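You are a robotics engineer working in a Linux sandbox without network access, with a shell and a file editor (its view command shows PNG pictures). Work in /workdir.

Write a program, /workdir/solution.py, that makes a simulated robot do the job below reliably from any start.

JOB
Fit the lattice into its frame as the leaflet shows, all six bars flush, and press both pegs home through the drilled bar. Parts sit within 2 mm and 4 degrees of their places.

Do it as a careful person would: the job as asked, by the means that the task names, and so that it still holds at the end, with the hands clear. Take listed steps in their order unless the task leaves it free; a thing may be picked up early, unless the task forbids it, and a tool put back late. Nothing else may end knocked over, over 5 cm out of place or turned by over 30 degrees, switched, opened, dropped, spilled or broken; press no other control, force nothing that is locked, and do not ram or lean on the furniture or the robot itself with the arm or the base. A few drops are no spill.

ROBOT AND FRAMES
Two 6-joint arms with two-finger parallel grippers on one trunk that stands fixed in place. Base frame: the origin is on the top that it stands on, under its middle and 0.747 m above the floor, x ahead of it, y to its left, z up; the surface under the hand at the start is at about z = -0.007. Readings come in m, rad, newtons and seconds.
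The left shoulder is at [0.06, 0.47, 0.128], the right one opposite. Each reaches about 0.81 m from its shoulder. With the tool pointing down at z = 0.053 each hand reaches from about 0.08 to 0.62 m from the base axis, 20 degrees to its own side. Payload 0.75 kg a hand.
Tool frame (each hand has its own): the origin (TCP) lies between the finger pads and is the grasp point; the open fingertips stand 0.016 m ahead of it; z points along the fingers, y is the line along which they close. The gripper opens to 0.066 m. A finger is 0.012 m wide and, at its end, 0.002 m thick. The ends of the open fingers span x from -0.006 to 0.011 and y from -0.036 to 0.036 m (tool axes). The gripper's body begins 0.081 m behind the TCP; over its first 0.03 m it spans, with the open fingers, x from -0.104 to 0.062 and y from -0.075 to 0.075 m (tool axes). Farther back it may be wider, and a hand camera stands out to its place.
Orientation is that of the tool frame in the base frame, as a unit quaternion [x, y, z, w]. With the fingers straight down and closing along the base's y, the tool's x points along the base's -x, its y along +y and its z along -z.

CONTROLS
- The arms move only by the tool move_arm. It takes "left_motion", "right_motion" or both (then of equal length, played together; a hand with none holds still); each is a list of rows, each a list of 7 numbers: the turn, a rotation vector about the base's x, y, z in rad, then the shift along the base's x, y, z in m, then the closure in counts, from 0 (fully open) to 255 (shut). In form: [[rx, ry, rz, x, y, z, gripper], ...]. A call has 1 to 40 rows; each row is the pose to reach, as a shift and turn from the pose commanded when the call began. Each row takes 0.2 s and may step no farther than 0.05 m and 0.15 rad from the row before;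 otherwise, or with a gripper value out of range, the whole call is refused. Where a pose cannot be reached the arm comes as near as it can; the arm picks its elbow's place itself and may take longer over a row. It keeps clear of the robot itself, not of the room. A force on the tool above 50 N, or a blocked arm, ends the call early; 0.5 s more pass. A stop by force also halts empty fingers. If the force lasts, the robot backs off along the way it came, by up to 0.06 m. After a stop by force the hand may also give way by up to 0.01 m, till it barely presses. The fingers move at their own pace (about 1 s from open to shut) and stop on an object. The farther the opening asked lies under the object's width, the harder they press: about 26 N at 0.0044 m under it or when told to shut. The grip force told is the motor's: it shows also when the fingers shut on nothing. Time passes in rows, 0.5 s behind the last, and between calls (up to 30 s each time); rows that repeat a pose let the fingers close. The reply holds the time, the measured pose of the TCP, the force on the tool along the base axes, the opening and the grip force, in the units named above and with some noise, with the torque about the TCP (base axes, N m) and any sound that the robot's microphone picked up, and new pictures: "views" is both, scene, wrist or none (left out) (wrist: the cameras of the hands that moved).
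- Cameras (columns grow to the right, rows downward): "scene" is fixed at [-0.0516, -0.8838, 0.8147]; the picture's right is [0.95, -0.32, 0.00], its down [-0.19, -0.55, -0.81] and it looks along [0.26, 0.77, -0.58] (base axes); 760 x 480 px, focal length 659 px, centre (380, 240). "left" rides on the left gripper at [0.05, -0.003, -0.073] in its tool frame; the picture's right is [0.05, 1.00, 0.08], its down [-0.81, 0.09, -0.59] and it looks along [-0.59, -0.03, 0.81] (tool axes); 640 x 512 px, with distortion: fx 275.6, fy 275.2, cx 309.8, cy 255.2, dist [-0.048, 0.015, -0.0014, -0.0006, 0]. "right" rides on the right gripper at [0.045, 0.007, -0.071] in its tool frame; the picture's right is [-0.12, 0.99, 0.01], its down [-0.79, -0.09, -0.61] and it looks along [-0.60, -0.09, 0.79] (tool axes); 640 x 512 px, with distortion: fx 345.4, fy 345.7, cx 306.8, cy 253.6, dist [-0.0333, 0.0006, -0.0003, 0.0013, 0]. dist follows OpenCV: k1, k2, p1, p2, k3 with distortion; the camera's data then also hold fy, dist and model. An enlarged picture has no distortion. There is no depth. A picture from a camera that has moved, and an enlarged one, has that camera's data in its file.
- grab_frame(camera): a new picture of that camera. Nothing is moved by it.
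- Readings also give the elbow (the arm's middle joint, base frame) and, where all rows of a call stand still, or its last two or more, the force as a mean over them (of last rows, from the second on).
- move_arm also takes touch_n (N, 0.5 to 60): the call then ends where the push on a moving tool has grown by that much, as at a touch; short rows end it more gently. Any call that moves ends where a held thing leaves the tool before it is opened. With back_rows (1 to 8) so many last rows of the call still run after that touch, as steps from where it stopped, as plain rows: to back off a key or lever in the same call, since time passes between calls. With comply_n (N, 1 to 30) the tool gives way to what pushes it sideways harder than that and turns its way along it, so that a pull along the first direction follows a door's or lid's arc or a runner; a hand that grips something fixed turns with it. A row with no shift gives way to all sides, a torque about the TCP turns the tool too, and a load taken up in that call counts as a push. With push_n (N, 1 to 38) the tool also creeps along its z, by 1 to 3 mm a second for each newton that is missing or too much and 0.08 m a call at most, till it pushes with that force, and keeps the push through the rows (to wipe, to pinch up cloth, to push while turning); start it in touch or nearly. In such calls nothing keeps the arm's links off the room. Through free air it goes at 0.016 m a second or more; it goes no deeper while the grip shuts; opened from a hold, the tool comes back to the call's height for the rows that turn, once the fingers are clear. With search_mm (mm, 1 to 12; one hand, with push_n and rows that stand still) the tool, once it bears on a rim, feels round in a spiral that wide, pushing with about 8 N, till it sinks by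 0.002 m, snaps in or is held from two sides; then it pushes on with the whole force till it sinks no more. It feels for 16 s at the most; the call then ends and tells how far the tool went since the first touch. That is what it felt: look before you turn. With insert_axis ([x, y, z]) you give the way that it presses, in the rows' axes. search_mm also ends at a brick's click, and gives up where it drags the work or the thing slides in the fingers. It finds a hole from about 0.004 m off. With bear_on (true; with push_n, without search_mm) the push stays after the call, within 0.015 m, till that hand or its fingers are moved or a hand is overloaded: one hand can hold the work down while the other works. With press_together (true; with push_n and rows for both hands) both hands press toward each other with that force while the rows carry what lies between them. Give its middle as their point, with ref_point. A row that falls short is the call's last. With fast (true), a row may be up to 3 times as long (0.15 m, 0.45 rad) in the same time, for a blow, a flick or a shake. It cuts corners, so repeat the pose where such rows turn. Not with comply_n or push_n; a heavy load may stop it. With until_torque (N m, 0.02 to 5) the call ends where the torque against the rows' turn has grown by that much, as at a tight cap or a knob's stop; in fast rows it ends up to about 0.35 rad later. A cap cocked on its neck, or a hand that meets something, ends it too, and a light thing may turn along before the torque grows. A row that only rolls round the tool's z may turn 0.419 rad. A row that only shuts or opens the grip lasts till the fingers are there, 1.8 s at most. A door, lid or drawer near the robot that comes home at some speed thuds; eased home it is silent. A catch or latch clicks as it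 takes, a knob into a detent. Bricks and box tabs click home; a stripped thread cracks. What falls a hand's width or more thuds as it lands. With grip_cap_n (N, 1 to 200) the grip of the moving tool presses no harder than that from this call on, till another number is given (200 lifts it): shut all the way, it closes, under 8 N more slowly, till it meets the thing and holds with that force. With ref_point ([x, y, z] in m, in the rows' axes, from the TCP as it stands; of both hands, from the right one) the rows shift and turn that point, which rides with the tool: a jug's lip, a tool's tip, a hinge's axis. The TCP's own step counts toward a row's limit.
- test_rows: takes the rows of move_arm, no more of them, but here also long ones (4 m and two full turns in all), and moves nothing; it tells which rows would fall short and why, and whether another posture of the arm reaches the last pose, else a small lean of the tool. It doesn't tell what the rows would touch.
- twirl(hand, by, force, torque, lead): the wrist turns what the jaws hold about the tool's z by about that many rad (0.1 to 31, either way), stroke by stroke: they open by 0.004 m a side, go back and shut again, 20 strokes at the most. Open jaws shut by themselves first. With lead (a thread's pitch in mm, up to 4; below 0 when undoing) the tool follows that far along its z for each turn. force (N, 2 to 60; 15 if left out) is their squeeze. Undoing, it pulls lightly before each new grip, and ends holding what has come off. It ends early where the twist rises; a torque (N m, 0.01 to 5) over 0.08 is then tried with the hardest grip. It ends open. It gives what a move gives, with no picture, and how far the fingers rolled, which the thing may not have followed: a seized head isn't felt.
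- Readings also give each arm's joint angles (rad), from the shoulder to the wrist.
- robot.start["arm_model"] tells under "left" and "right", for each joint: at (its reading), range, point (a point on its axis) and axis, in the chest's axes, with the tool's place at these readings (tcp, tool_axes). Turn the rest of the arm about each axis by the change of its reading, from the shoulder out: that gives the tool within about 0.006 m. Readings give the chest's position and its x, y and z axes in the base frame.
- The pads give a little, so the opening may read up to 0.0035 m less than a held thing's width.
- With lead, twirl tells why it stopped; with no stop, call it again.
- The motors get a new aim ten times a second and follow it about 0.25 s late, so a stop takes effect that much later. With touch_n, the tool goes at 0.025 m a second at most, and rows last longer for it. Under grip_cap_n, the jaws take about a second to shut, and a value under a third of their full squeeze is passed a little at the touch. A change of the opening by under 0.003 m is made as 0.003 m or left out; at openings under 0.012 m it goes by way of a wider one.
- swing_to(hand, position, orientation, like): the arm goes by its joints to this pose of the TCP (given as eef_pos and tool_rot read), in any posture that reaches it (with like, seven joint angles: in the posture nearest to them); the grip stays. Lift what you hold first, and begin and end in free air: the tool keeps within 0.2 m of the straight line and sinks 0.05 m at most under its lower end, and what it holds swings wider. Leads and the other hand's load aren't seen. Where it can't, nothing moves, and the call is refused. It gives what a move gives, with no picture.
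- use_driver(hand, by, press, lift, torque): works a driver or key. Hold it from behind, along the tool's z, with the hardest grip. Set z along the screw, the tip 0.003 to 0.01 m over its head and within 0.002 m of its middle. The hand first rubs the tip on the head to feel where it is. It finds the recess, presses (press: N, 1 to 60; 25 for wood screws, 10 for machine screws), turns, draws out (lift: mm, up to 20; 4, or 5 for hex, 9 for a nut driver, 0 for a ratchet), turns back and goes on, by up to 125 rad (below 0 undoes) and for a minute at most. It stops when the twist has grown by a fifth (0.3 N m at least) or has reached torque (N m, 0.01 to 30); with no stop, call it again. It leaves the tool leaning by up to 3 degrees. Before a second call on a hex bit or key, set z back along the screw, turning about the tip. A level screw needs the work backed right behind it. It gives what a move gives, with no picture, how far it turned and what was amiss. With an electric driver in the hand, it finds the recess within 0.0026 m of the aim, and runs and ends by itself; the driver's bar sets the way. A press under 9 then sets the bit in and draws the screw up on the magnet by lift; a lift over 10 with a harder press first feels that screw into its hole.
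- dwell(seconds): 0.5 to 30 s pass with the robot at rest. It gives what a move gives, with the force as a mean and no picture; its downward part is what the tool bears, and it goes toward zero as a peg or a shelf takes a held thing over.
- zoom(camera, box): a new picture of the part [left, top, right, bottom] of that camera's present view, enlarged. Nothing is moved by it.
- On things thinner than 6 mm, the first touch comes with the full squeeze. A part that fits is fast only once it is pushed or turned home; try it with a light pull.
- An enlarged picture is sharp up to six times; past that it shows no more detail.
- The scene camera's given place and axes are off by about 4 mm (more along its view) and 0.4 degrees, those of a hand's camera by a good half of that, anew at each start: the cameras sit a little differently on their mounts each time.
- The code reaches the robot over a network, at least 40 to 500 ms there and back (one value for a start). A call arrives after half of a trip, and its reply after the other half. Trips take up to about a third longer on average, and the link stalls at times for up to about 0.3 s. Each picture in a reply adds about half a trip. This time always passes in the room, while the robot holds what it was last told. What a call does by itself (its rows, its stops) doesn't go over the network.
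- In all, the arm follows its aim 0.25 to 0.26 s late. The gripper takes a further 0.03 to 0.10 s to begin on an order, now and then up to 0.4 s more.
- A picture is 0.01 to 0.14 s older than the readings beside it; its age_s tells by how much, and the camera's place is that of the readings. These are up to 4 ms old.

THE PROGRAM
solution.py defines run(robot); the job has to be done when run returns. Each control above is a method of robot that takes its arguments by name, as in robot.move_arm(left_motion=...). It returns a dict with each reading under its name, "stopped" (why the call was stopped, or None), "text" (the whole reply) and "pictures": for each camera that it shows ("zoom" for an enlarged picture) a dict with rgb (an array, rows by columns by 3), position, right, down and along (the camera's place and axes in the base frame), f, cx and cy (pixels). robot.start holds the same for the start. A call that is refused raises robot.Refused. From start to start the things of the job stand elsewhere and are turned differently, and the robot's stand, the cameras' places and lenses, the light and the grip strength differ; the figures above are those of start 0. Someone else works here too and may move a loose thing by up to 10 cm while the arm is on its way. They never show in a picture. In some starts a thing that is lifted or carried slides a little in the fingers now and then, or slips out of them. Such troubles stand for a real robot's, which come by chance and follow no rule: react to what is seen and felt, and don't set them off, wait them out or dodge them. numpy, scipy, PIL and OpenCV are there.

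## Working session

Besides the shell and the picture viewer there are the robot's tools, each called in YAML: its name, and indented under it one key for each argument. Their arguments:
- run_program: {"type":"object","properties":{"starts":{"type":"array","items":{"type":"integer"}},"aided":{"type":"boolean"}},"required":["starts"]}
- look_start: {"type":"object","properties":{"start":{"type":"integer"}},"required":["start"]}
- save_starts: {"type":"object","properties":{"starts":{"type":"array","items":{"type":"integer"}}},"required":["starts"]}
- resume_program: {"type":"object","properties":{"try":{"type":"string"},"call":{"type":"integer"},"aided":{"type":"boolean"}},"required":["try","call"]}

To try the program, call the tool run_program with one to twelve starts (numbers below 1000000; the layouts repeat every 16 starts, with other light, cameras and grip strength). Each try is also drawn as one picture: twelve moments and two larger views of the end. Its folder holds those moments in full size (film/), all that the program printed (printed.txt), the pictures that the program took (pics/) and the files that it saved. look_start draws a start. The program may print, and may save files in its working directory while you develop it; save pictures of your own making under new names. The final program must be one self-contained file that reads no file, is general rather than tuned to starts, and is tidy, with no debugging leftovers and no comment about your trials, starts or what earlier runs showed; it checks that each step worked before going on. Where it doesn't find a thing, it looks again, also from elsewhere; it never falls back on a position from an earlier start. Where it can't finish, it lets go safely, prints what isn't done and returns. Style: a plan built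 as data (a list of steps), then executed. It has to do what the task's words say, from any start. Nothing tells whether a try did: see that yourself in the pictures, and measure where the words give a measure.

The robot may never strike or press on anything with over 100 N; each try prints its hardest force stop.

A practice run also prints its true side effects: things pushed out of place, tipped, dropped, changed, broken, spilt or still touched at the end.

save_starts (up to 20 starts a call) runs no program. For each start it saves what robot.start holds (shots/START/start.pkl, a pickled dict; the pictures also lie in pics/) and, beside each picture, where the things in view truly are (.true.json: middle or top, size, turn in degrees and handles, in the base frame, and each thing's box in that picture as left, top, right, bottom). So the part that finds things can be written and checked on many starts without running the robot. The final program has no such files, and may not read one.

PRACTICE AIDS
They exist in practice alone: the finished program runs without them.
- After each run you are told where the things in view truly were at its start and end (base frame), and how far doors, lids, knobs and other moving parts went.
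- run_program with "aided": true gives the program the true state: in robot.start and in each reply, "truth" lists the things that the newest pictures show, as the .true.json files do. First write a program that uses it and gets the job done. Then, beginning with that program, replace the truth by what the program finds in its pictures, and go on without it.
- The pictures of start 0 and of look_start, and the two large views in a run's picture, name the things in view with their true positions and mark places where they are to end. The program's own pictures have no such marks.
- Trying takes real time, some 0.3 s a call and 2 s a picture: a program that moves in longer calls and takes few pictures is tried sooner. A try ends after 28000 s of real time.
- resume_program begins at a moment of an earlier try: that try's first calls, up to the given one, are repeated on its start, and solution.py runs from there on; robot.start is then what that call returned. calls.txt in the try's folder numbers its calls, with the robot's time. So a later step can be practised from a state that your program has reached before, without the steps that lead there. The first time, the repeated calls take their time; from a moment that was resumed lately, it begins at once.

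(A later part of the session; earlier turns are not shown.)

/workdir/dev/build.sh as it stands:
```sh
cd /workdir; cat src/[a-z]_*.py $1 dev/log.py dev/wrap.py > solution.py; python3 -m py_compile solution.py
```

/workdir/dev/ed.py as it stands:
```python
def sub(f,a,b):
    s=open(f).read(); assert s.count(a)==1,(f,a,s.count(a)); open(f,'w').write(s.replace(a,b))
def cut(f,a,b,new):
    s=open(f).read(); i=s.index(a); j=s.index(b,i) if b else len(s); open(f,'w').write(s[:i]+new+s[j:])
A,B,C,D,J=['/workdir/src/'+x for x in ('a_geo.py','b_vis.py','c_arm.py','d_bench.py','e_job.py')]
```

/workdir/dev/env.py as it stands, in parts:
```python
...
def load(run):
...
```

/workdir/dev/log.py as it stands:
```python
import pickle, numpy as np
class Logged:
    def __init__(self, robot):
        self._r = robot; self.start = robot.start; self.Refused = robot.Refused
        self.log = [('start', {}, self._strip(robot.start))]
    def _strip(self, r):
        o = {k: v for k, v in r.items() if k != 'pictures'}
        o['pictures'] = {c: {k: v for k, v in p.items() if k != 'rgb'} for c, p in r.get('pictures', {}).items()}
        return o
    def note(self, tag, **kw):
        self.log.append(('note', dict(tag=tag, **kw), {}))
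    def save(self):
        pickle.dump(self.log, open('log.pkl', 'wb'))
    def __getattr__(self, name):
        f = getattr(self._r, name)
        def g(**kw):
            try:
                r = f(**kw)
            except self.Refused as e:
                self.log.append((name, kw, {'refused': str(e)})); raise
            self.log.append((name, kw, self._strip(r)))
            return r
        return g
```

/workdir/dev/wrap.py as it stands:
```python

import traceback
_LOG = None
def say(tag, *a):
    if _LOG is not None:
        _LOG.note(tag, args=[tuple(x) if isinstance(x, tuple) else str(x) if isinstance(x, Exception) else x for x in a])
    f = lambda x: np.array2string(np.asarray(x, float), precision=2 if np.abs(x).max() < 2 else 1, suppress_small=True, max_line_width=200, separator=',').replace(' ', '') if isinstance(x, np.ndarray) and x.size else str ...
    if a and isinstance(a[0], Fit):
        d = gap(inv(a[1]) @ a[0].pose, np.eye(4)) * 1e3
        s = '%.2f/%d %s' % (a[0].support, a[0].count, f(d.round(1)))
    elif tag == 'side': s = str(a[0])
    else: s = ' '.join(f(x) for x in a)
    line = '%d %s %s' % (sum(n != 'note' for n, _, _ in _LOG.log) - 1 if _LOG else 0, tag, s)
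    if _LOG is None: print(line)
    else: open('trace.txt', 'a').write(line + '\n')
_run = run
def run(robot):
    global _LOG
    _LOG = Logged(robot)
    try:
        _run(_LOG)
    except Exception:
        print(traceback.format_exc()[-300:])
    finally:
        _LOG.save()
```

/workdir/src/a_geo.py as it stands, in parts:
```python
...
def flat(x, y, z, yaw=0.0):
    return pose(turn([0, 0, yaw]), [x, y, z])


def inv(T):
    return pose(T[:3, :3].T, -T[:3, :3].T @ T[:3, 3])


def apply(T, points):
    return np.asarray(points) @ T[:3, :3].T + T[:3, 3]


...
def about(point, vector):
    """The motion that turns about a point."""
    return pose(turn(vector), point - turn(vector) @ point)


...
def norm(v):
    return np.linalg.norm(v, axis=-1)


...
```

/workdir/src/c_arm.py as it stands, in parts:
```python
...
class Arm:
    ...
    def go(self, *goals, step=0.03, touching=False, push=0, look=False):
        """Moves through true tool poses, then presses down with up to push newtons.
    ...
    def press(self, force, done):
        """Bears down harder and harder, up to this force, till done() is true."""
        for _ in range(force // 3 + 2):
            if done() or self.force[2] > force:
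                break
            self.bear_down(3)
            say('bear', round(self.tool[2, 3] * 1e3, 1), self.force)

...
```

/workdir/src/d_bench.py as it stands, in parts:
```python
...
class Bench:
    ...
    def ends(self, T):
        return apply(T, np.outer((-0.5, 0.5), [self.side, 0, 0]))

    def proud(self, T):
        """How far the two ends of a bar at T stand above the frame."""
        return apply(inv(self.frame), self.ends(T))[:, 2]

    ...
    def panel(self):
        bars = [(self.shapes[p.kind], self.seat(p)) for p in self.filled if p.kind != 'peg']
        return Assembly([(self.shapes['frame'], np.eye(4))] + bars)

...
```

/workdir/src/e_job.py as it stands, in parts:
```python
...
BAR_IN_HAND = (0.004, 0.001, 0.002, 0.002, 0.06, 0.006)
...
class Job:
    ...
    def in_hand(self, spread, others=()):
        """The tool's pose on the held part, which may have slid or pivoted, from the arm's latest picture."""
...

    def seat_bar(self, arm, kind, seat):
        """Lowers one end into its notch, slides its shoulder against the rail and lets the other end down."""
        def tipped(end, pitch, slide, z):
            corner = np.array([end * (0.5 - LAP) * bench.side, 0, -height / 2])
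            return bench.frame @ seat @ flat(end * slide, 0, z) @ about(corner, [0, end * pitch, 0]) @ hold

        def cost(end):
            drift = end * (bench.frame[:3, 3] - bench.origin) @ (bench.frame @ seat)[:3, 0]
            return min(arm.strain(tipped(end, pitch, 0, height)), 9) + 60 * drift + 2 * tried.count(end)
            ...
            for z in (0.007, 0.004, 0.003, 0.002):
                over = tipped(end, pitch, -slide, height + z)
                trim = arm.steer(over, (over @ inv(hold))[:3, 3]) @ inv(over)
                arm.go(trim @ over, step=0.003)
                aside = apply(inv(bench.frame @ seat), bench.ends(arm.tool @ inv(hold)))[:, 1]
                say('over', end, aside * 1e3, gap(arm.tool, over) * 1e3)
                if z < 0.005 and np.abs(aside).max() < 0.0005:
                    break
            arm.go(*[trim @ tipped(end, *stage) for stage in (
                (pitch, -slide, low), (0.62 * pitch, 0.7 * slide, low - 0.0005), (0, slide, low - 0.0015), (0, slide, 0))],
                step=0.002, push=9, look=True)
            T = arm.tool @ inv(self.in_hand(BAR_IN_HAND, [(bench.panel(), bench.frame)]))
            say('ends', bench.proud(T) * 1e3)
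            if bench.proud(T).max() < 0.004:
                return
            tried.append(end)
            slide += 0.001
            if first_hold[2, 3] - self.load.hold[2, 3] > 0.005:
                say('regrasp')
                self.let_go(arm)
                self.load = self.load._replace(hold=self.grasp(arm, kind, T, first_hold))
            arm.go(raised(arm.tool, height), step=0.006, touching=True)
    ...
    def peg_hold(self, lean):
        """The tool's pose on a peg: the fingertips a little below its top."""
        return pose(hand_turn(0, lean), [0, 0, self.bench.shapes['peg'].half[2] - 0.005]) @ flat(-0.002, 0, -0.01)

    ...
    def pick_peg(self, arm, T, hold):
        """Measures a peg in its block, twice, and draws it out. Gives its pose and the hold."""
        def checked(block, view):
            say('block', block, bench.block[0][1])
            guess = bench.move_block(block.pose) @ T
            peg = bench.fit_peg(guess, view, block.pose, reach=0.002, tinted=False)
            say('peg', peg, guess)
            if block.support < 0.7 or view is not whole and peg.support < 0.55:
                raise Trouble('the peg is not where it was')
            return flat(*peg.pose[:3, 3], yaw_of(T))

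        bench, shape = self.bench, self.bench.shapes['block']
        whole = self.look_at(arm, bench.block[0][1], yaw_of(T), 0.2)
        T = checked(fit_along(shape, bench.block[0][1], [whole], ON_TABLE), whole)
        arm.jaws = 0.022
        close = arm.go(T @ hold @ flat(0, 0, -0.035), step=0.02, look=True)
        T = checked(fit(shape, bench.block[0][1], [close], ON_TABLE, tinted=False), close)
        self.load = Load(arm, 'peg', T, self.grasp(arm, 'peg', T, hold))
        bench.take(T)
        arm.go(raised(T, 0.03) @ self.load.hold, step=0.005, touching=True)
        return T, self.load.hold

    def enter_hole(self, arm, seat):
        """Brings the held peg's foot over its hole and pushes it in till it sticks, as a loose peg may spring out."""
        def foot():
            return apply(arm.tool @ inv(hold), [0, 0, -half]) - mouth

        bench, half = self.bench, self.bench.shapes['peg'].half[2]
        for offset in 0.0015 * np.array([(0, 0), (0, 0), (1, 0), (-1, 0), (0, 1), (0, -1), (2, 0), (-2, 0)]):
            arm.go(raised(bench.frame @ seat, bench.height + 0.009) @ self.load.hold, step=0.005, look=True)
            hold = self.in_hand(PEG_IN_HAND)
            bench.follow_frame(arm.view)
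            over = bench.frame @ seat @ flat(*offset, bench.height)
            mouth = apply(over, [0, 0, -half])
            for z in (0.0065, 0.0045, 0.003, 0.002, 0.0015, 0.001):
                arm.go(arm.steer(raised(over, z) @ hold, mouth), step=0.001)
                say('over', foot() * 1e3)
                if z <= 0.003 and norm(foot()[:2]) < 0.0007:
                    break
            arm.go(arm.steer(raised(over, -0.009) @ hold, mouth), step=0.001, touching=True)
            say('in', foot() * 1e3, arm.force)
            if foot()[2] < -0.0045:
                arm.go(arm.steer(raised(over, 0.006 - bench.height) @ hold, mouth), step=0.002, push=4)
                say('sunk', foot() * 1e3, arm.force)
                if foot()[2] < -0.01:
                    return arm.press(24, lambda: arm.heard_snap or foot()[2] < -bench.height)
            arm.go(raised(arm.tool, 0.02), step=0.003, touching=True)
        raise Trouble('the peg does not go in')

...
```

resume_program:
  try: "025_start5"
  call: 165
  aided: true

```text
start 5: the program ran to its end; ended at 466 s after 8 calls; force stops 0; side effects: the hand isn't clear of lt high1; picture: runs/026_start5/film.png
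truly, at the start (base frame, m): lattice frame middle [0.325, -0.03, 0.009], turned -16.0 degrees; pale lattice bar middle [0.319, -0.359, 0.009], turned 177.0 degrees; pale lattice bar middle [0.33, 0.357, 0.009], turned -164.0 degrees; pale lattice bar middle [0.331, 0.179, 0.009], turned -6.0 degrees; brown lattice bar middle [0.338, -0.237, 0.009], turned -13.0 degrees; drilled lattice bar middle [0.273, -0.286, 0.009], turned 1.0 degrees; brown lattice bar middle [0.359, 0.137, 0.009], turned -5.0 degrees; dark peg middle [0.277, 0.271, 0.025], turned 60.0 degrees; dark peg middle [0.316, 0.277, 0.025], turned -94.0 degrees; peg block middle [0.297, 0.274, 0.008], turned 10.0 degrees; lattice leaflet middle [0.607, -0.022, 0.121], turned -97.0 degrees
truly, at the end (base frame, m): lattice frame middle [0.326, -0.03, 0.009], turned -15.0 degrees; pale lattice bar middle [0.378, -0.044, 0.009], turned -105.0 degrees; pale lattice bar middle [0.274, -0.017, 0.009], turned 75.0 degrees; pale lattice bar middle [0.326, -0.03, 0.009], turned -105.0 degrees; brown lattice bar middle [0.313, -0.082, 0.009], turned -15.0 degrees; drilled lattice bar middle [0.326, -0.03, 0.009], turned -15.0 degrees; brown lattice bar middle [0.34, 0.022, 0.009], turned -15.0 degrees; dark peg middle [0.277, 0.271, 0.025], turned 61.0 degrees; dark peg middle [0.431, -0.058, 0.023], turned -144.0 degrees; lattice leaflet middle [0.607, -0.022, 0.121], turned -97.0 degrees; brass spacer middle [0.194, -0.404, 0.008], turned -113.0 degrees; brass spacer middle [0.36, -0.438, 0.008], turned -51.0 degrees; guide bar middle [0.376, -0.667, 0.006], turned -96.0 degrees; peg block middle [0.296, 0.275, 0.008], turned 11.0 degrees; drill jig leaflet middle [0.554, -0.681, 0.121], turned -95.0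 degrees
s ([0.431, -0.058, 0.023], 1) 0.0335 5.8 0.0065 33.1 None
14 ([0.431, -0.058, 0.023], 1) 0.0336 4.5 0.0068 14.4 None
8 ([0.431, -0.058, 0.023], 1) 0.0337 3.9 0.007 7.8 None
4 ([0.431, -0.058, 0.024], 2) 0.0342 1.5 0.0072 4.6 None
2 ([0.431, -0.058, 0.024], 2) 0.0342 1.4 0.0072 4.1 None
1 ([0.431, -0.058, 0.025], 1) 0.0351 2.2 0.0072 3.6 None
open ([0.431, -0.058, 0.023], 2) 0.0346 1.4 0.0173 0.0 None
open ([0.431, -0.058, 0.023], 2) 0.0346 1.4 0.0173 0.0 None
```

```bash
cd /workdir && ls runs | tail -3 && sed -i 's/for cap in (14,8,4,2,1):/for cap in ():/' solution.py && cat solution.py
```

```text
025_start6
025_start7
026_start5
import numpy as np
def run(robot):
    def show(tag,o):
        t=o['truth']; t=t if isinstance(t,list) else t['things']
        p=min([x for x in t if x['name']=='dark peg'],key=lambda x:np.linalg.norm(np.array(x['centre'])-o['left_eef_pos']),default=None)
        print(tag,p and (p['centre'],p['tilt']),o['left_eef_pos'][2],o['left_ft_force'][2],o['left_opening'],o['left_gripper_force'],o['stopped'])
    show('s',robot.move_arm(left_motion=[[0]*6+[255]],views='wrist'))
    for cap in ():
        show(cap,robot.move_arm(left_motion=[[0]*6+[255]]*2,grip_cap_n=cap))
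    show('open',robot.move_arm(left_motion=[[0]*6+[188]]*2))
    show('open',robot.move_arm(left_motion=[[0]*6+[188]]*2,grip_cap_n=200))
```

resume_program:
  try: "025_start5"
  call: 165
  aided: true

```text
start 5: the program ran to its end; ended at 461 s after 3 calls; force stops 0; side effects: the hand isn't clear of lt high1; picture: runs/027_start5/film.png
truly, at the start (base frame, m): lattice frame middle [0.325, -0.03, 0.009], turned -16.0 degrees; pale lattice bar middle [0.319, -0.359, 0.009], turned 177.0 degrees; pale lattice bar middle [0.33, 0.357, 0.009], turned -164.0 degrees; pale lattice bar middle [0.331, 0.179, 0.009], turned -6.0 degrees; brown lattice bar middle [0.338, -0.237, 0.009], turned -13.0 degrees; drilled lattice bar middle [0.273, -0.286, 0.009], turned 1.0 degrees; brown lattice bar middle [0.359, 0.137, 0.009], turned -5.0 degrees; dark peg middle [0.277, 0.271, 0.025], turned 60.0 degrees; dark peg middle [0.316, 0.277, 0.025], turned -94.0 degrees; peg block middle [0.297, 0.274, 0.008], turned 10.0 degrees; lattice leaflet middle [0.607, -0.022, 0.121], turned -97.0 degrees
truly, at the end (base frame, m): lattice frame middle [0.326, -0.03, 0.009], turned -15.0 degrees; pale lattice bar middle [0.378, -0.044, 0.009], turned -105.0 degrees; pale lattice bar middle [0.274, -0.017, 0.009], turned 75.0 degrees; pale lattice bar middle [0.326, -0.03, 0.009], turned -105.0 degrees; brown lattice bar middle [0.313, -0.082, 0.009], turned -15.0 degrees; drilled lattice bar middle [0.326, -0.03, 0.009], turned -15.0 degrees; brown lattice bar middle [0.34, 0.022, 0.009], turned -15.0 degrees; dark peg middle [0.277, 0.271, 0.025], turned 61.0 degrees; dark peg middle [0.431, -0.058, 0.023], turned -142.0 degrees; lattice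 leaflet middle [0.607, -0.022, 0.121], turned -97.0 degrees; brass spacer middle [0.194, -0.404, 0.008], turned -113.0 degrees; brass spacer middle [0.36, -0.438, 0.008], turned -51.0 degrees; guide bar middle [0.376, -0.667, 0.006], turned -96.0 degrees; peg block middle [0.296, 0.275, 0.008], turned 11.0 degrees; drill jig leaflet middle [0.554, -0.681, 0.121], turned -95.0 degrees
s ([0.431, -0.058, 0.023], 1) 0.0335 5.8 0.0065 33.1 None
open ([0.431, -0.058, 0.023], 1) 0.034 1.3 0.0175 0.2 None
open ([0.431, -0.058, 0.023], 1) 0.034 1.7 0.0175 0.0 None
```

```bash
cd /workdir && sh dev/build.sh && cat > dev/pegs2.py <<'E'
import sys,glob,pickle,numpy as np
for d in sys.argv[1:]:
    Lg=pickle.load(open(f'/workdir/runs/{d}/log.pkl','rb'))
    for i,(n,k,o) in enumerate(Lg):
        if n=='note' and k['tag']=='sunk':
            out=[]; p0=None
            for n2,k2,o2 in [x for x in Lg[i-1:] if x[0]!='note'][:19]:
                a='left' if 'left_motion' in k2 else 'right'
                t=o2['truth']; t=t if isinstance(t,list) else t['things']
                fr=[x for x in t if x['name']=='lattice frame']; pg=[x for x in t if x['name']=='dark peg']
                if p0 is None: p0=np.array(o2[a+'_eef_pos'])
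                if not fr or not pg: continue
                p=min(pg,key=lambda x:np.linalg.norm(np.array(x['centre'])-p0))
                out.append('%s%d/%d(%d)%s'%('o' if o2[a+'_opening']>0.012 else 'c' if o2[a+'_opening']<0.003 else '',round((p['foot_top_z'][0]-fr[0]['foot_top_z'][0])*1e3),p['tilt'],round(o2[a+'_ft_force'][2]),'S' if 'snap' in str(o2.get('heard')) else ''))
            print(d,' '.join(out))
E
python3 dev/pegs2.py 020_start5 020_start22 020_start27 017_start3 025_start33 025_start30
```

```text
020_start5 9/1(11) 12/1(-5) 13/1(-5) o11/3(-4) o11/3(-6) o11/3(-4) c11/3(1) c11/3(3) c11/3(3) c11/3(3) c11/3(3) c8/4(13) c6/5(19) c6/5(21) c6/5(27) c6/5(29) c5/4(31) c1/4(34)S c2/5(-4)
020_start5 8/3(16) 10/3(-1) 10/3(-2) o11/3(-3) o11/3(-5) c11/3(-2) c11/3(4) c11/3(3) c10/3(4) c10/1(7) c7/3(19) c6/1(21) c6/1(23) c2/3(27)S c2/3(-4) c2/3(-5) o2/3(-4) c2/3(-5) o2/3(3)
020_start22 7/2(9) 8/1(-5) 10/1(-4) 10/1(-4) o11/2(-5) o11/2(-6) c11/2(-2) c11/2(0) c11/2(4) c11/2(3) c11/2(3) c8/5(14) c6/4(17) c1/1(14)S c1/0(22) c2/1(-4) o10/0(-1) o10/0(0) o10/0(4)
020_start22 7/1(10) 7/1(-6) 7/1(-6) 8/1(-6) 11/1(-4) 11/1(-1) o11/1(-2) o11/1(-6) c11/1(0) c11/1(3) c11/1(3) c11/1(4) c11/1(3) c11/1(2) c6/4(18) c2/2(16)S c2/2(23) c2/4(-5) c2/4(-4)
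020_start27 6/3(9) 8/2(-6) 12/3(-4) 12/3(-5) o11/3(-3) o11/3(-4) o11/3(-4) c11/3(-1) c11/3(2) c11/3(3) c11/3(2) c11/3(4) c1/2(10)S c1/4(20) c1/1(-5) c1/1(-6) o1/1(2) o1/1(2) o1/1(2)
020_start27 6/2(9) 8/1(-4) 8/1(-5) o6/2(-1) o6/2(-5) c6/2(-2) c6/2(3) c6/2(3) c6/2(3) c6/2(3) c6/2(2) c6/2(2) c2/0(13)S c2/1(19) c2/1(-6) c2/1(-4) o2/1(-4) c2/1(-4) o2/1(4)
017_start3 8/2(11) 9/1(0) o11/1(0) o11/1(-4) o11/1(-4) c11/1(-2) c11/1(3) c11/1(4) c11/1(3) c11/1(3) c7/4(13) c6/4(19) c6/4(21) c5/2(24) c1/1(25)S c1/2(-5) c1/2(-5) o1/2(-1) o1/2(-1)
017_start3 8/2(12) 8/2(1) o13/14(0) o13/13(-5) c13/13(-2) c13/13(3) c13/13(3) c13/13(3) c13/14(5) c13/15(23) c13/14(31) c13/14(30) c13/14(34) c13/13(38) c12/13(42) c12/12(45) c1/2(-5)S c1/2(-4) o1/2(-5)
025_start33 7/2(9) 7/2(13) 7/2(17) 7/2(23) 7/2(24) 7/2(29) 7/2(4) o7/2(0) o7/1(-4) o7/1(-4) c7/1(-1) c7/1(2) c7/1(2) c7/1(2) c7/1(2) c7/1(3) c7/1(4) c3/4(10) c2/2(18)S
025_start33 7/1(11) 7/1(16) 7/1(17) 7/1(21) 7/1(26) 7/1(1) o7/1(0) o7/1(-4) c7/1(-1) c7/1(4) c7/1(2) c7/1(3) c7/1(2) c2/2(15)S c2/1(22) c2/1(-5) c2/1(-4) o2/1(-5) c2/1(-4)
025_start30 7/0(11) 6/0(15) 6/0(18) 6/0(23) 6/0(25) 6/0(3) o6/0(1) o6/0(-5) c6/0(-3) c6/0(2) c6/0(3) c6/0(3) c6/0(3) c6/4(13) c2/2(16)S c2/3(25) c1/0(-5) o1/0(0) o1/0(4)
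025_start30 7/1(10) 7/1(16) 7/1(19) 7/1(22) 7/1(25) 7/1(1) o7/1(2) o7/1(-5) c7/1(-2) c7/1(3) c7/1(0) c7/1(2) c7/1(3) c6/4(18) c2/3(16)S c2/4(24) c2/3(-5) c2/3(-6) o2/3(-5)
```

```bash
cd /workdir && cat > dev/pegs3.py <<'E'
import sys,glob,pickle,numpy as np
R=[]
for d in glob.glob(f'/workdir/runs/{sys.argv[1]}_start*'):
    Lg=pickle.load(open(d+'/log.pkl','rb')); lean=None; last=None
    for i,(n,k,o) in enumerate(Lg):
        if n!='note': rep=o; a='left' if 'left_motion' in k else 'right'; continue
        t,A=k['tag'],k['args']
        if t=='side': side=A[0]
        if t=='frame': top=A[0][0][2,3]+0.0975*side/2
        if t=='held': held=A[0][0]
        if t=='plan' and A[0]=='peg': lean=A[3]
        if t=='bear' and lean is not None: last=(A[0]-top*1e3,A[1][2],rep,a)
        if t=='plan' and A[0]=='press' and last:
            o=last[2]; tt=o['truth']; tt=tt if isinstance(tt,list) else tt['things']
            fr=[x for x in tt if x['name']=='lattice frame'][0]; p=min([x for x in tt if x['name']=='dark peg'],key=lambda x:np.linalg.norm(np.array(x['centre'])-o[last[3]+'_eef_pos']))
            R.append((lean,int(d.split('start')[1]),round(last[0],1),round(last[1]),round((p['foot_top_z'][0]-fr['foot_top_z'][0])*1e3),round((p['foot_top_z'][1]-fr['foot_top_z'][1])*1e3))); last=lean=None
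for r in sorted(R): print('L%d s%d tcp%.1f F%d foot%d top%d'%r,end='; ')
E
python3 dev/pegs3.py 025; ls runs/026_start5 runs/026_start5/pics
```

```text
L2 s7 tcp17.1 F18 foot2 top14; L10 s3 tcp17.2 F26 foot5 top18; L10 s16 tcp19.1 F25 foot6 top17; L10 s18 tcp16.1 F17 foot2 top13; L10 s28 tcp18.9 F28 foot4 top16; L10 s29 tcp16.7 F31 foot6 top18; L10 s31 tcp17.7 F14 foot3 top14; L10 s34 tcp16.7 F20 foot3 top14; L18 s6 tcp16.9 F27 foot4 top14; L18 s6 tcp17.8 F24 foot6 top16; L18 s7 tcp16.1 F23 foot2 top14; L18 s16 tcp19.8 F28 foot6 top16; L18 s18 tcp16.6 F18 foot2 top13; L18 s30 tcp20.2 F25 foot6 top18; L18 s31 tcp18.5 F27 foot4 top16; L18 s33 tcp19.9 F29 foot7 top18; L18 s33 tcp20.3 F26 foot7 top18; L18 s34 tcp16.4 F31 foot4 top14; L26 s28 tcp19.3 F25 foot6 top18; L26 s30 tcp19.6 F25 foot7 top19; L33 s3 tcp18.3 F25 foot6 top18; L33 s5 tcp19.6 F27 foot8 top19; L40 s29 tcp16.8 F26 foot5 top17; runs/026_start5:
calls.txt
film
film.png
pics
printed.txt
solution.py

runs/026_start5/pics:
203_left.json
203_left.png
```

```bash
cd /workdir && PYTHONPATH=dev python3 - <<'E'
from ed import *
sub(J,'''"""The tool's pose on a peg: the fingertips a little below its top."""''','''"""The tool's pose on a peg: so near its top that the fingertips still clear the bar when it is home."""''')
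sub(J,"half[2] - 0.005]) @ flat(-0.002, 0, -0.01)","half[2] - 0.004]) @ flat(-0.002, 0, -0.015)")
sub(J,"close = arm.go(T @ hold @ flat(0, 0, -0.035), step=0.02, look=True)","close = arm.go(T @ hold @ flat(0, 0, -0.03), step=0.02, look=True)")
sub(J,"return arm.press(24, lambda: arm.heard_snap or foot()[2] < -bench.height)","return arm.press(36, lambda: arm.heard_snap or foot()[2] < -bench.height - 0.004)")
sub(J,"pushes it in till it sticks, as a loose peg may spring out.","pushes it in till it is fast.")
E
sh dev/build.sh; grep -h -B3 -A22 TROUBLE runs/025_start28/trace.txt | head -5; grep -n -E "plan|over|ends|held|regrasp|TROUBLE|relay" runs/025_start28/trace.txt | head -70 | cut -c1-95
```

```text
67 over 1 [0.71,-0.49] [-0.3,0.2,-0.1,-3.4,0.,-4.6]
68 held 0.90/163 [-0.1,-0.,-0.9,0.2,50.6,0.5]
68 ends [13.,0.6]
70 TROUBLE the pale bar does not go in
94 refound 0.92/1614 [-2.7,-4.1,2.2,-0.7,2.5,-20.8]
21:20 plan pale left 0.21 0.0 [8.3,4.1]
25:28 held 0.91/167 [0.9,0.2,-0.4,0.,-11.4,-0.2]
27:30 over -1 [0.01,0.06] [0.3,0.,-0.4,1.5,-5.4,0.3]
28:31 over -1 [-0.06,0.08] [-0.3,-0.,0.5,1.8,-7.7,0.7]
29:32 held 0.98/181 [-0.1,0.,1.3,0.1,-45.5,1.4]
30:32 ends [0.4,12.9]
31:34 held 0.96/177 [0.,0.,0.,0.1,-1.8,0.8]
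33:36 over 1 [-0.21,-1.11] [0.4,-0.4,1.1,-11.9,-6.2,-2.4]
34:37 over 1 [-0.2,-0.05] [-0.8,-0.1,0.3,-7.8,-0.,1.6]
35:38 held 0.95/174 [0.1,0.,-1.3,0.1,49.2,0.8]
36:38 ends [11.8,0.2]
37:40 held 0.91/167 [0.,-0.,-0.,-0.1,-0.9,-0.5]
39:42 over -1 [-0.9,-0.07] [0.,-0.5,0.2,-4.,-8.1,2.9]
40:43 over -1 [-0.38,-0.54] [-0.1,-0.5,0.4,2.4,-9.9,-0.5]
41:44 over -1 [0.03,-0.46] [-0.2,-0.2,-1.3,0.6,-10.3,-2.1]
42:45 held 0.98/180 [-0.2,-0.,1.4,0.1,-37.1,0.1]
43:45 ends [0.6,12.9]
44:47 held 0.98/181 [0.,0.,0.,0.,-3.1,0.6]
46:49 over 1 [-1.19,-1.33] [0.9,-1.1,1.3,-9.1,-3.9,0.5]
47:50 over 1 [-1.18,-1.2] [0.1,-1.1,-0.3,-9.5,1.9,1.]
48:51 over 1 [0.66,0.25] [-1.1,0.5,-1.,-5.7,4.1,-1.]
49:52 over 1 [-0.34,-0.72] [0.3,-0.4,-0.2,-9.3,-2.2,-0.5]
50:53 held 0.92/168 [0.1,-0.1,-1.3,0.2,50.6,-2.6]
51:53 ends [12.,0.3]
52:55 held 0.94/171 [-0.2,0.,0.3,0.2,0.5,0.1]
54:57 over -1 [-0.12,0.16] [-0.2,0.1,0.1,-8.2,-7.,0.1]
55:58 over -1 [-1.,-0.61] [0.1,-0.7,0.6,-10.1,-7.3,0.3]
56:59 over -1 [-0.13,0.36] [-0.2,0.2,-0.3,-10.,-7.5,0.7]
57:60 held 0.97/179 [-0.1,0.1,1.1,0.1,-39.,2.3]
58:60 ends [0.5,12.7]
59:62 held 0.96/177 [0.,0.,0.1,0.,-2.,0.7]
61:64 over 1 [-1.16,-0.16] [0.7,-0.6,1.,-4.,-5.7,4.7]
62:65 over 1 [-1.,0.62] [0.8,-0.2,0.1,-5.7,-6.1,7.5]
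63:66 over 1 [0.93,-0.28] [-0.4,0.4,-0.5,-3.4,0.1,-4.7]
64:67 over 1 [0.71,-0.49] [-0.3,0.2,-0.1,-3.4,0.,-4.6]
65:68 held 0.90/163 [-0.1,-0.,-0.9,0.2,50.6,0.5]
66:68 ends [13.,0.6]
67:70 TROUBLE the pale bar does not go in
81:94 plan pale left 0.21 0.0 [8.1,3.3]
85:101 TROUBLE the left arm stopped: stopped in row 4 (left hand): the held thing left the tool
102:116 plan pale left 0.22 0.0 [8.1,3.3]
106:124 held 0.88/160 [0.6,0.2,-2.3,0.1,28.9,2.6]
108:126 over -1 [0.09,0.32] [-0.7,0.1,0.2,4.,-0.4,1.5]
109:127 over -1 [0.26,1.63] [0.4,0.8,0.1,4.5,-9.,6.2]
110:128 over -1 [0.04,1.04] [0.2,0.5,-0.5,0.5,-7.2,4.2]
111:129 over -1 [0.54,1.61] [-0.2,1.,-1.1,0.6,-7.4,4.5]
112:130 held 0.97/176 [-0.2,0.,1.4,0.1,-45.8,0.4]
113:130 ends [0.,12.9]
114:132 held 0.92/168 [0.1,-0.,-0.,0.1,-2.,0.1]
116:134 over 1 [-0.64,-0.38] [0.2,-0.4,-0.6,-8.,-3.3,2.]
117:135 over 1 [-0.37,-0.05] [-0.,-0.1,0.7,-7.9,-3.4,2.3]
118:136 held 0.96/173 [0.1,0.,-2.7,0.,52.2,-0.2]
119:136 ends [12.6,0.3]
120:138 held 0.83/152 [0.1,-0.,-0.,0.1,-4.7,-0.5]
122:140 over 1 [-0.07,-0.8] [-0.1,-0.3,-0.4,-1.8,-7.8,-2.8]
123:141 over 1 [0.19,-0.42] [0.,-0.1,-0.3,0.3,-7.8,-2.5]
124:142 held 0.95/164 [-0.1,-0.,0.1,0.1,4.2,-0.5]
125:142 ends [0.71,0.26]
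128:146 plan pale right 0.17 0.0 [7.8,3.4]
132:154 held 0.94/178 [0.,-0.3,-0.2,-0.1,3.,-0.8]
134:156 over -1 [-0.81,-0.47] [0.5,-0.6,0.8,-2.1,6.7,1.2]
135:157 over -1 [1.73,-0.31] [0.6,0.9,1.7,0.9,5.,-8.4]
136:158 over -1 [0.99,-1.44] [0.4,0.,1.,-0.9,5.1,-10.3]
137:159 over -1 [0.44,-0.47] [-0.,0.1,-0.9,-5.4,7.,-4.4]
138:160 held 0.97/178 [0.,-0.,0.1,-0.,-4.1,-1.]
139:160 ends [0.07,-0.]
142:164 plan pale right 0.21 0.0 [17.,3.6]
146:171 held 0.93/176 [0.8,-0.2,0.,-0.1,8.2,3.9]
148:173 over 1 [1.52,0.77] [0.2,1.2,1.,4.9,0.7,-3.7]
149:174 over 1 [1.26,0.7] [0.1,1.,-0.1,6.9,1.,-3.2]
```

```bash
cd /workdir && grep -c "heard_snap" solution.py; grep -n "0.015)" src/e_job.py | head -3; cat dev/seat.py | head -30; python3 - <<'E'
import pickle,numpy as np
Lg=[x for x in pickle.load(open('runs/025_start28/log.pkl','rb')) if x[0]!='note']
for k in (31,32,37,38,44,45,52,53,59,60,67,68,129,130,135,136,141,142):
    o=Lg[k][2]; t=o['truth']; t=t if isinstance(t,list) else t['things']
    fr=[x for x in t if x['name']=='lattice frame'][0]
    b=min([x for x in t if x['name'].startswith('pale')],key=lambda x:np.linalg.norm(np.array(x['centre'])-o['left_eef_pos']))
    print(k,fr['centre'],fr['yaw'],((np.array(b['centre'])-fr['centre'])*1e3).round(),b['yaw'],b['tilt'],o['left_ft_force'])
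print(fr['size'],b['size'])
E
```

```text
5
42:        return (max(0, 0.04 - np.min(room)) / 0.015) ** 2
324:            idle.go(idle.tool @ flat(0, 0, -0.08), step=0.015)
367:        return pose(hand_turn(0, lean), [0, 0, self.bench.shapes['peg'].half[2] - 0.004]) @ flat(-0.002, 0, -0.015)
import sys,glob
for d in sorted(glob.glob(f'/workdir/runs/{sys.argv[1]}_start*'),key=lambda d:int(d.split('start')[1])):
    o=[];n=0
    for l in open(d+'/trace.txt'):
        w=l.split()
        if w[1]=='plan': k=w[2][:2]+w[3][0].upper(); bad=False
        if w[1]=='over' and len(w)>4: ov=w; n+=1
        if w[1]=='held': h=w
        if w[1]=='ends':
            e=eval(w[2]); 
            if max(e)>4 or bad: o.append('%s@%s n%d end%s aside%s x%.1f -> %s held%s'%(k,w[0],n,ov[2],ov[3],eval(ov[4])[0],w[2],h[3])); bad=True
            n=0
    if o: print(d.split('start')[1]+': '+'\n   '.join(o))
31 [0.251, 0.0, 0.004] 93.0 [-2. 55. 40.] 3.0 7 [1.6, -1.3, 3.0]
32 [0.248, 0.0, 0.004] 94.0 [-4. 53.  6.] 3.0 3 [-2.6, 2.5, 22.7]
37 [0.247, 0.001, 0.004] 93.0 [-5. 55. 39.] 3.0 7 [-1.3, -2.3, 3.0]
38 [0.251, 0.001, 0.004] 93.0 [-2. 53.  6.] 4.0 3 [1.3, 0.9, 26.3]
44 [0.251, 0.001, 0.004] 93.0 [-1. 55. 37.] 3.0 7 [0.2, -0.8, 3.8]
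45 [0.246, 0.001, 0.004] 94.0 [-4. 52.  6.] 2.0 3 [-0.8, 0.7, 23.1]
52 [0.245, 0.002, 0.004] 93.0 [-6. 54. 37.] 3.0 7 [0.0, 0.2, 0.5]
53 [0.251, 0.002, 0.004] 93.0 [-2. 53.  6.] 4.0 3 [-1.2, 5.6, 23.9]
59 [0.251, 0.003, 0.004] 93.0 [ 1. 55. 38.] 3.0 7 [0.6, -1.1, 2.9]
60 [0.244, 0.003, 0.004] 94.0 [-3. 53.  6.] 3.0 3 [-1.6, 3.3, 23.2]
67 [0.244, 0.004, 0.004] 93.0 [-10.  54.  37.] 3.0 7 [0.5, -1.3, 3.5]
68 [0.25, 0.003, 0.004] 92.0 [-2. 53.  6.] 3.0 3 [1.3, -1.6, 27.8]
129 [0.25, 0.003, 0.004] 92.0 [-2. 56. 36.] 3.0 7 [0.9, -1.0, 3.1]
130 [0.246, 0.003, 0.004] 93.0 [-3. 52.  6.] 2.0 3 [-1.5, 0.4, 22.8]
135 [0.245, 0.004, 0.004] 93.0 [-5. 55. 36.] 3.0 11 [0.5, -1.2, 2.9]
136 [0.249, 0.003, 0.004] 92.0 [-2. 54.  6.] 3.0 3 [-2.0, 6.1, 26.5]
141 [0.249, 0.004, 0.004] 92.0 [-5. 54. 38.] 2.0 7 [0.0, -0.7, 2.8]
142 [0.255, 0.004, 0.004] 92.0 [-3. 55.  0.] 3.0 0 [-0.1, 2.9, 17.2]
[0.24, 0.24, 0.023] [0.24, 0.015, 0.023]
```

```bash
cd /workdir && python3 dev/seat.py 025 | cut -c1-110 | grep -v "^   paL@\(38\|45\|53\|60\|68\)"; python3 dev/seat.py 020 | cut -c1-110; for s in 7 28 29; do grep -A9 "held thing" runs/025_start$s/trace.txt | grep -E "TROUBLE|candidate (pale|brown|top)" | cut -c1-100 | sed "s/^/$s: /"; done
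```

```text
18: paR@63 n2 end1 aside[0.27,-0.14] x0.9 -> [12.5,0.5] held[-0.1,-0.1,-1.1,0.1,44.6,-1.8]
   paR@69 n2 end-1 aside[0.2,-0.36] x0.1 -> [0.71,0.38] held[-0.,-0.,0.,0.1,1.2,-2.4]
28: paL@32 n2 end-1 aside[-0.06,0.08] x-0.3 -> [0.4,12.9] held[-0.1,0.,1.3,0.1,-45.5,1.4]
   paL@130 n4 end-1 aside[0.54,1.61] x-0.2 -> [0.,12.9] held[-0.2,0.,1.4,0.1,-45.8,0.4]
   paL@136 n2 end1 aside[-0.37,-0.05] x-0.0 -> [12.6,0.3] held[0.1,0.,-2.7,0.,52.2,-0.2]
   paL@142 n2 end1 aside[0.19,-0.42] x0.0 -> [0.71,0.26] held[-0.1,-0.,0.1,0.1,4.2,-0.5]
29: toL@65 n2 end1 aside[0.19,0.09] x0.8 -> [9.4,2.7] held[1.4,-0.4,-1.9,-0.1,40.5,-5.]
   toL@73 n4 end-1 aside[0.05,-0.16] x0.7 -> [-1.72,1.46] held[0.6,-0.2,-0.5,0.,-0.2,-2.3]
   brL@140 n4 end-1 aside[-0.23,0.97] x0.2 -> [10.9,10.5] held[0.9,-0.1,-0.2,0.,5.4,-0.]
   brL@148 n3 end1 aside[-0.08,0.18] x-0.1 -> [-1.,-0.35] held[-0.5,0.,-0.4,-0.,14.5,0.8]
30: brL@87 n4 end1 aside[-0.48,0.7] x0.4 -> [9.4,11.3] held[2.5,0.2,12.2,-0.2,-19.4,3.3]
   brL@100 n2 end-1 aside[-0.05,-0.38] x-0.1 -> [0.55,-1.14] held[-0.,0.2,0.3,0.,14.9,8.1]
   brR@135 n2 end1 aside[-0.34,0.27] x-0.6 -> [10.7,8.8] held[0.3,-0.6,9.9,0.,10.,3.9]
   brR@150 n4 end-1 aside[0.64,-0.2] x-0.5 -> [-0.82,-0.26] held[0.5,-0.2,-1.4,0.,3.9,-6.6]
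17: paL@33 n2 end-1 aside[-0.25,-0.41] x-0.8 -> [-0.1,13.] held[-0.1,-0.2,1.9,0.1,-52.2,-4.1]
   paL@40 n3 end1 aside[0.44,0.11] x-1.5 -> [0.24,0.45] held[-0.,0.1,0.3,0.1,-9.7,3.9]
25: paL@69 n3 end1 aside[-0.23,-0.01] x-0.2 -> [11.7,-0.2] held[-0.3,0.1,9.6,-0.1,53.1,-0.5]
   paL@83 n4 end-1 aside[0.36,0.69] x-0.2 -> [-2.6,1.] held[0.4,0.2,1.3,-0.1,-6.3,9.4]
27: brR@119 n4 end1 aside[-0.49,-0.68] x0.2 -> [9.2,12.2] held[2.5,-0.2,2.9,0.,6.,-3.3]
   brR@127 n3 end-1 aside[0.17,0.4] x-0.4 -> [-3.9,0.3] held[0.,-0.,-0.3,-0.,-7.9,-0.3]
7: 132 TROUBLE the right arm stopped: stopped in row 4 (right hand): the held thing left the tool; the 
7: 148 candidate brown 1.12 [0.35,-0.17,0.01] -0.06 [-1.52,-1.1]
7: 155 TROUBLE the right arm stopped: stopped in row 5 (right hand): the held thing left the tool; the 
7: 171 candidate toppled brown 1.18 [0.33,-0.2,0.] -3.13 [-8.5,-7.5]
28: 101 TROUBLE the left arm stopped: stopped in row 4 (left hand): the held thing left the tool; the co
28: 116 candidate pale 1.19 [0.33,-0.19,0.] 0.14 [-0.67,-0.7]
28: 116 candidate pale 1.18 [0.17,0.26,0.] 0.14 [-0.31,0.27]
28: 116 candidate pale 1.09 [0.51,-0.27,0.01] 0.3 [2.1,0.7]
28: 116 candidate pale 0.97 [0.27,0.15,0.] -0.02 [-0.78,-1.05]
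28: 116 candidate brown 1.3 [0.36,-0.23,0.] 0.25 [-2.6,-2.]
28: 116 candidate brown 1.26 [0.26,0.23,0.] 0.28 [-1.1,-1.36]
28: 206 TROUBLE the right arm stopped: stopped in row 9 (right hand): the held thing left the tool; the 
28: 222 candidate brown 1.25 [0.26,0.23,0.] 0.29 [-1.41,-1.69]
28: 222 candidate brown 1.02 [0.49,-0.52,0.] -1.27 [-3.2,-3.8]
28: 222 candidate brown 0.99 [0.48,-0.55,-0.] -1.27 [-7.2,-7.]
28: 222 candidate toppled brown 1.29 [0.28,-0.25,-0.] 0.47 [-5.7,-5.6]
29: 29 TROUBLE the left arm stopped: stopped in row 7 (left hand): the held thing left the tool; the com
29: 44 candidate pale 1.22 [0.35,0.13,0.] -0.0 [-0.2,-0.69]
29: 44 candidate pale 1.21 [0.38,-0.25,0.] -0.03 [0.45,-0.1]
29: 44 candidate brown 1.28 [0.23,-0.31,0.] 0.05 [-1.7,-2.2]
29: 44 candidate brown 1.24 [0.28,-0.39,0.] -0.23 [-1.57,-1.93]
29: 44 candidate brown 1.23 [0.34,0.08,0.] -0.09 [-2.1,-2.]
```

```bash
cd /workdir && PYTHONPATH=dev python3 - <<'E'
from ed import *
sub(J,'''    def seat_bar(self, arm, kind, seat):''','''    def push_bar(self, arm, stages):
        """Takes the hand through these poses and pushes the bar down. Gives the bar's pose as then seen."""
        arm.go(*stages, step=0.002, push=9, look=True)
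        T = arm.tool @ inv(self.in_hand(BAR_IN_HAND, [(self.bench.panel(), self.bench.frame)]))
        say('ends', self.bench.proud(T) * 1e3)
        return T

    def sweep_bar(self, arm, T, seat):
        """With one end of the bar in, slides the other to and fro on its rail, so that it finds its notch."""
        level = self.bench.frame @ seat
        level = level @ flat(apply(inv(level), T[:3, 3])[0], 0, 0)
        pivot = min(self.bench.ends(T), key=lambda end: end[2])
        say('sweep')
        return self.push_bar(arm, [about(pivot, [0, 0, swing]) @ level @ self.load.hold for swing in (0, 0.04, -0.04, 0)])

    def seat_bar(self, arm, kind, seat):''')
cut(J,"            arm.go(*[trim @ tipped(end, *stage)","            if bench.proud(T).max() < 0.004:",'''            T = self.push_bar(arm, [trim @ tipped(end, *stage) for stage in (
                (pitch, -slide, low), (0.62 * pitch, 0.7 * slide, low - 0.0005), (0, slide, low - 0.0015), (0, slide, 0))])
            if bench.proud(T).min() < 0.004 < bench.proud(T).max():
                T = self.sweep_bar(arm, T, seat)
''')
E
sh dev/build.sh
```

```text
(no output)
```

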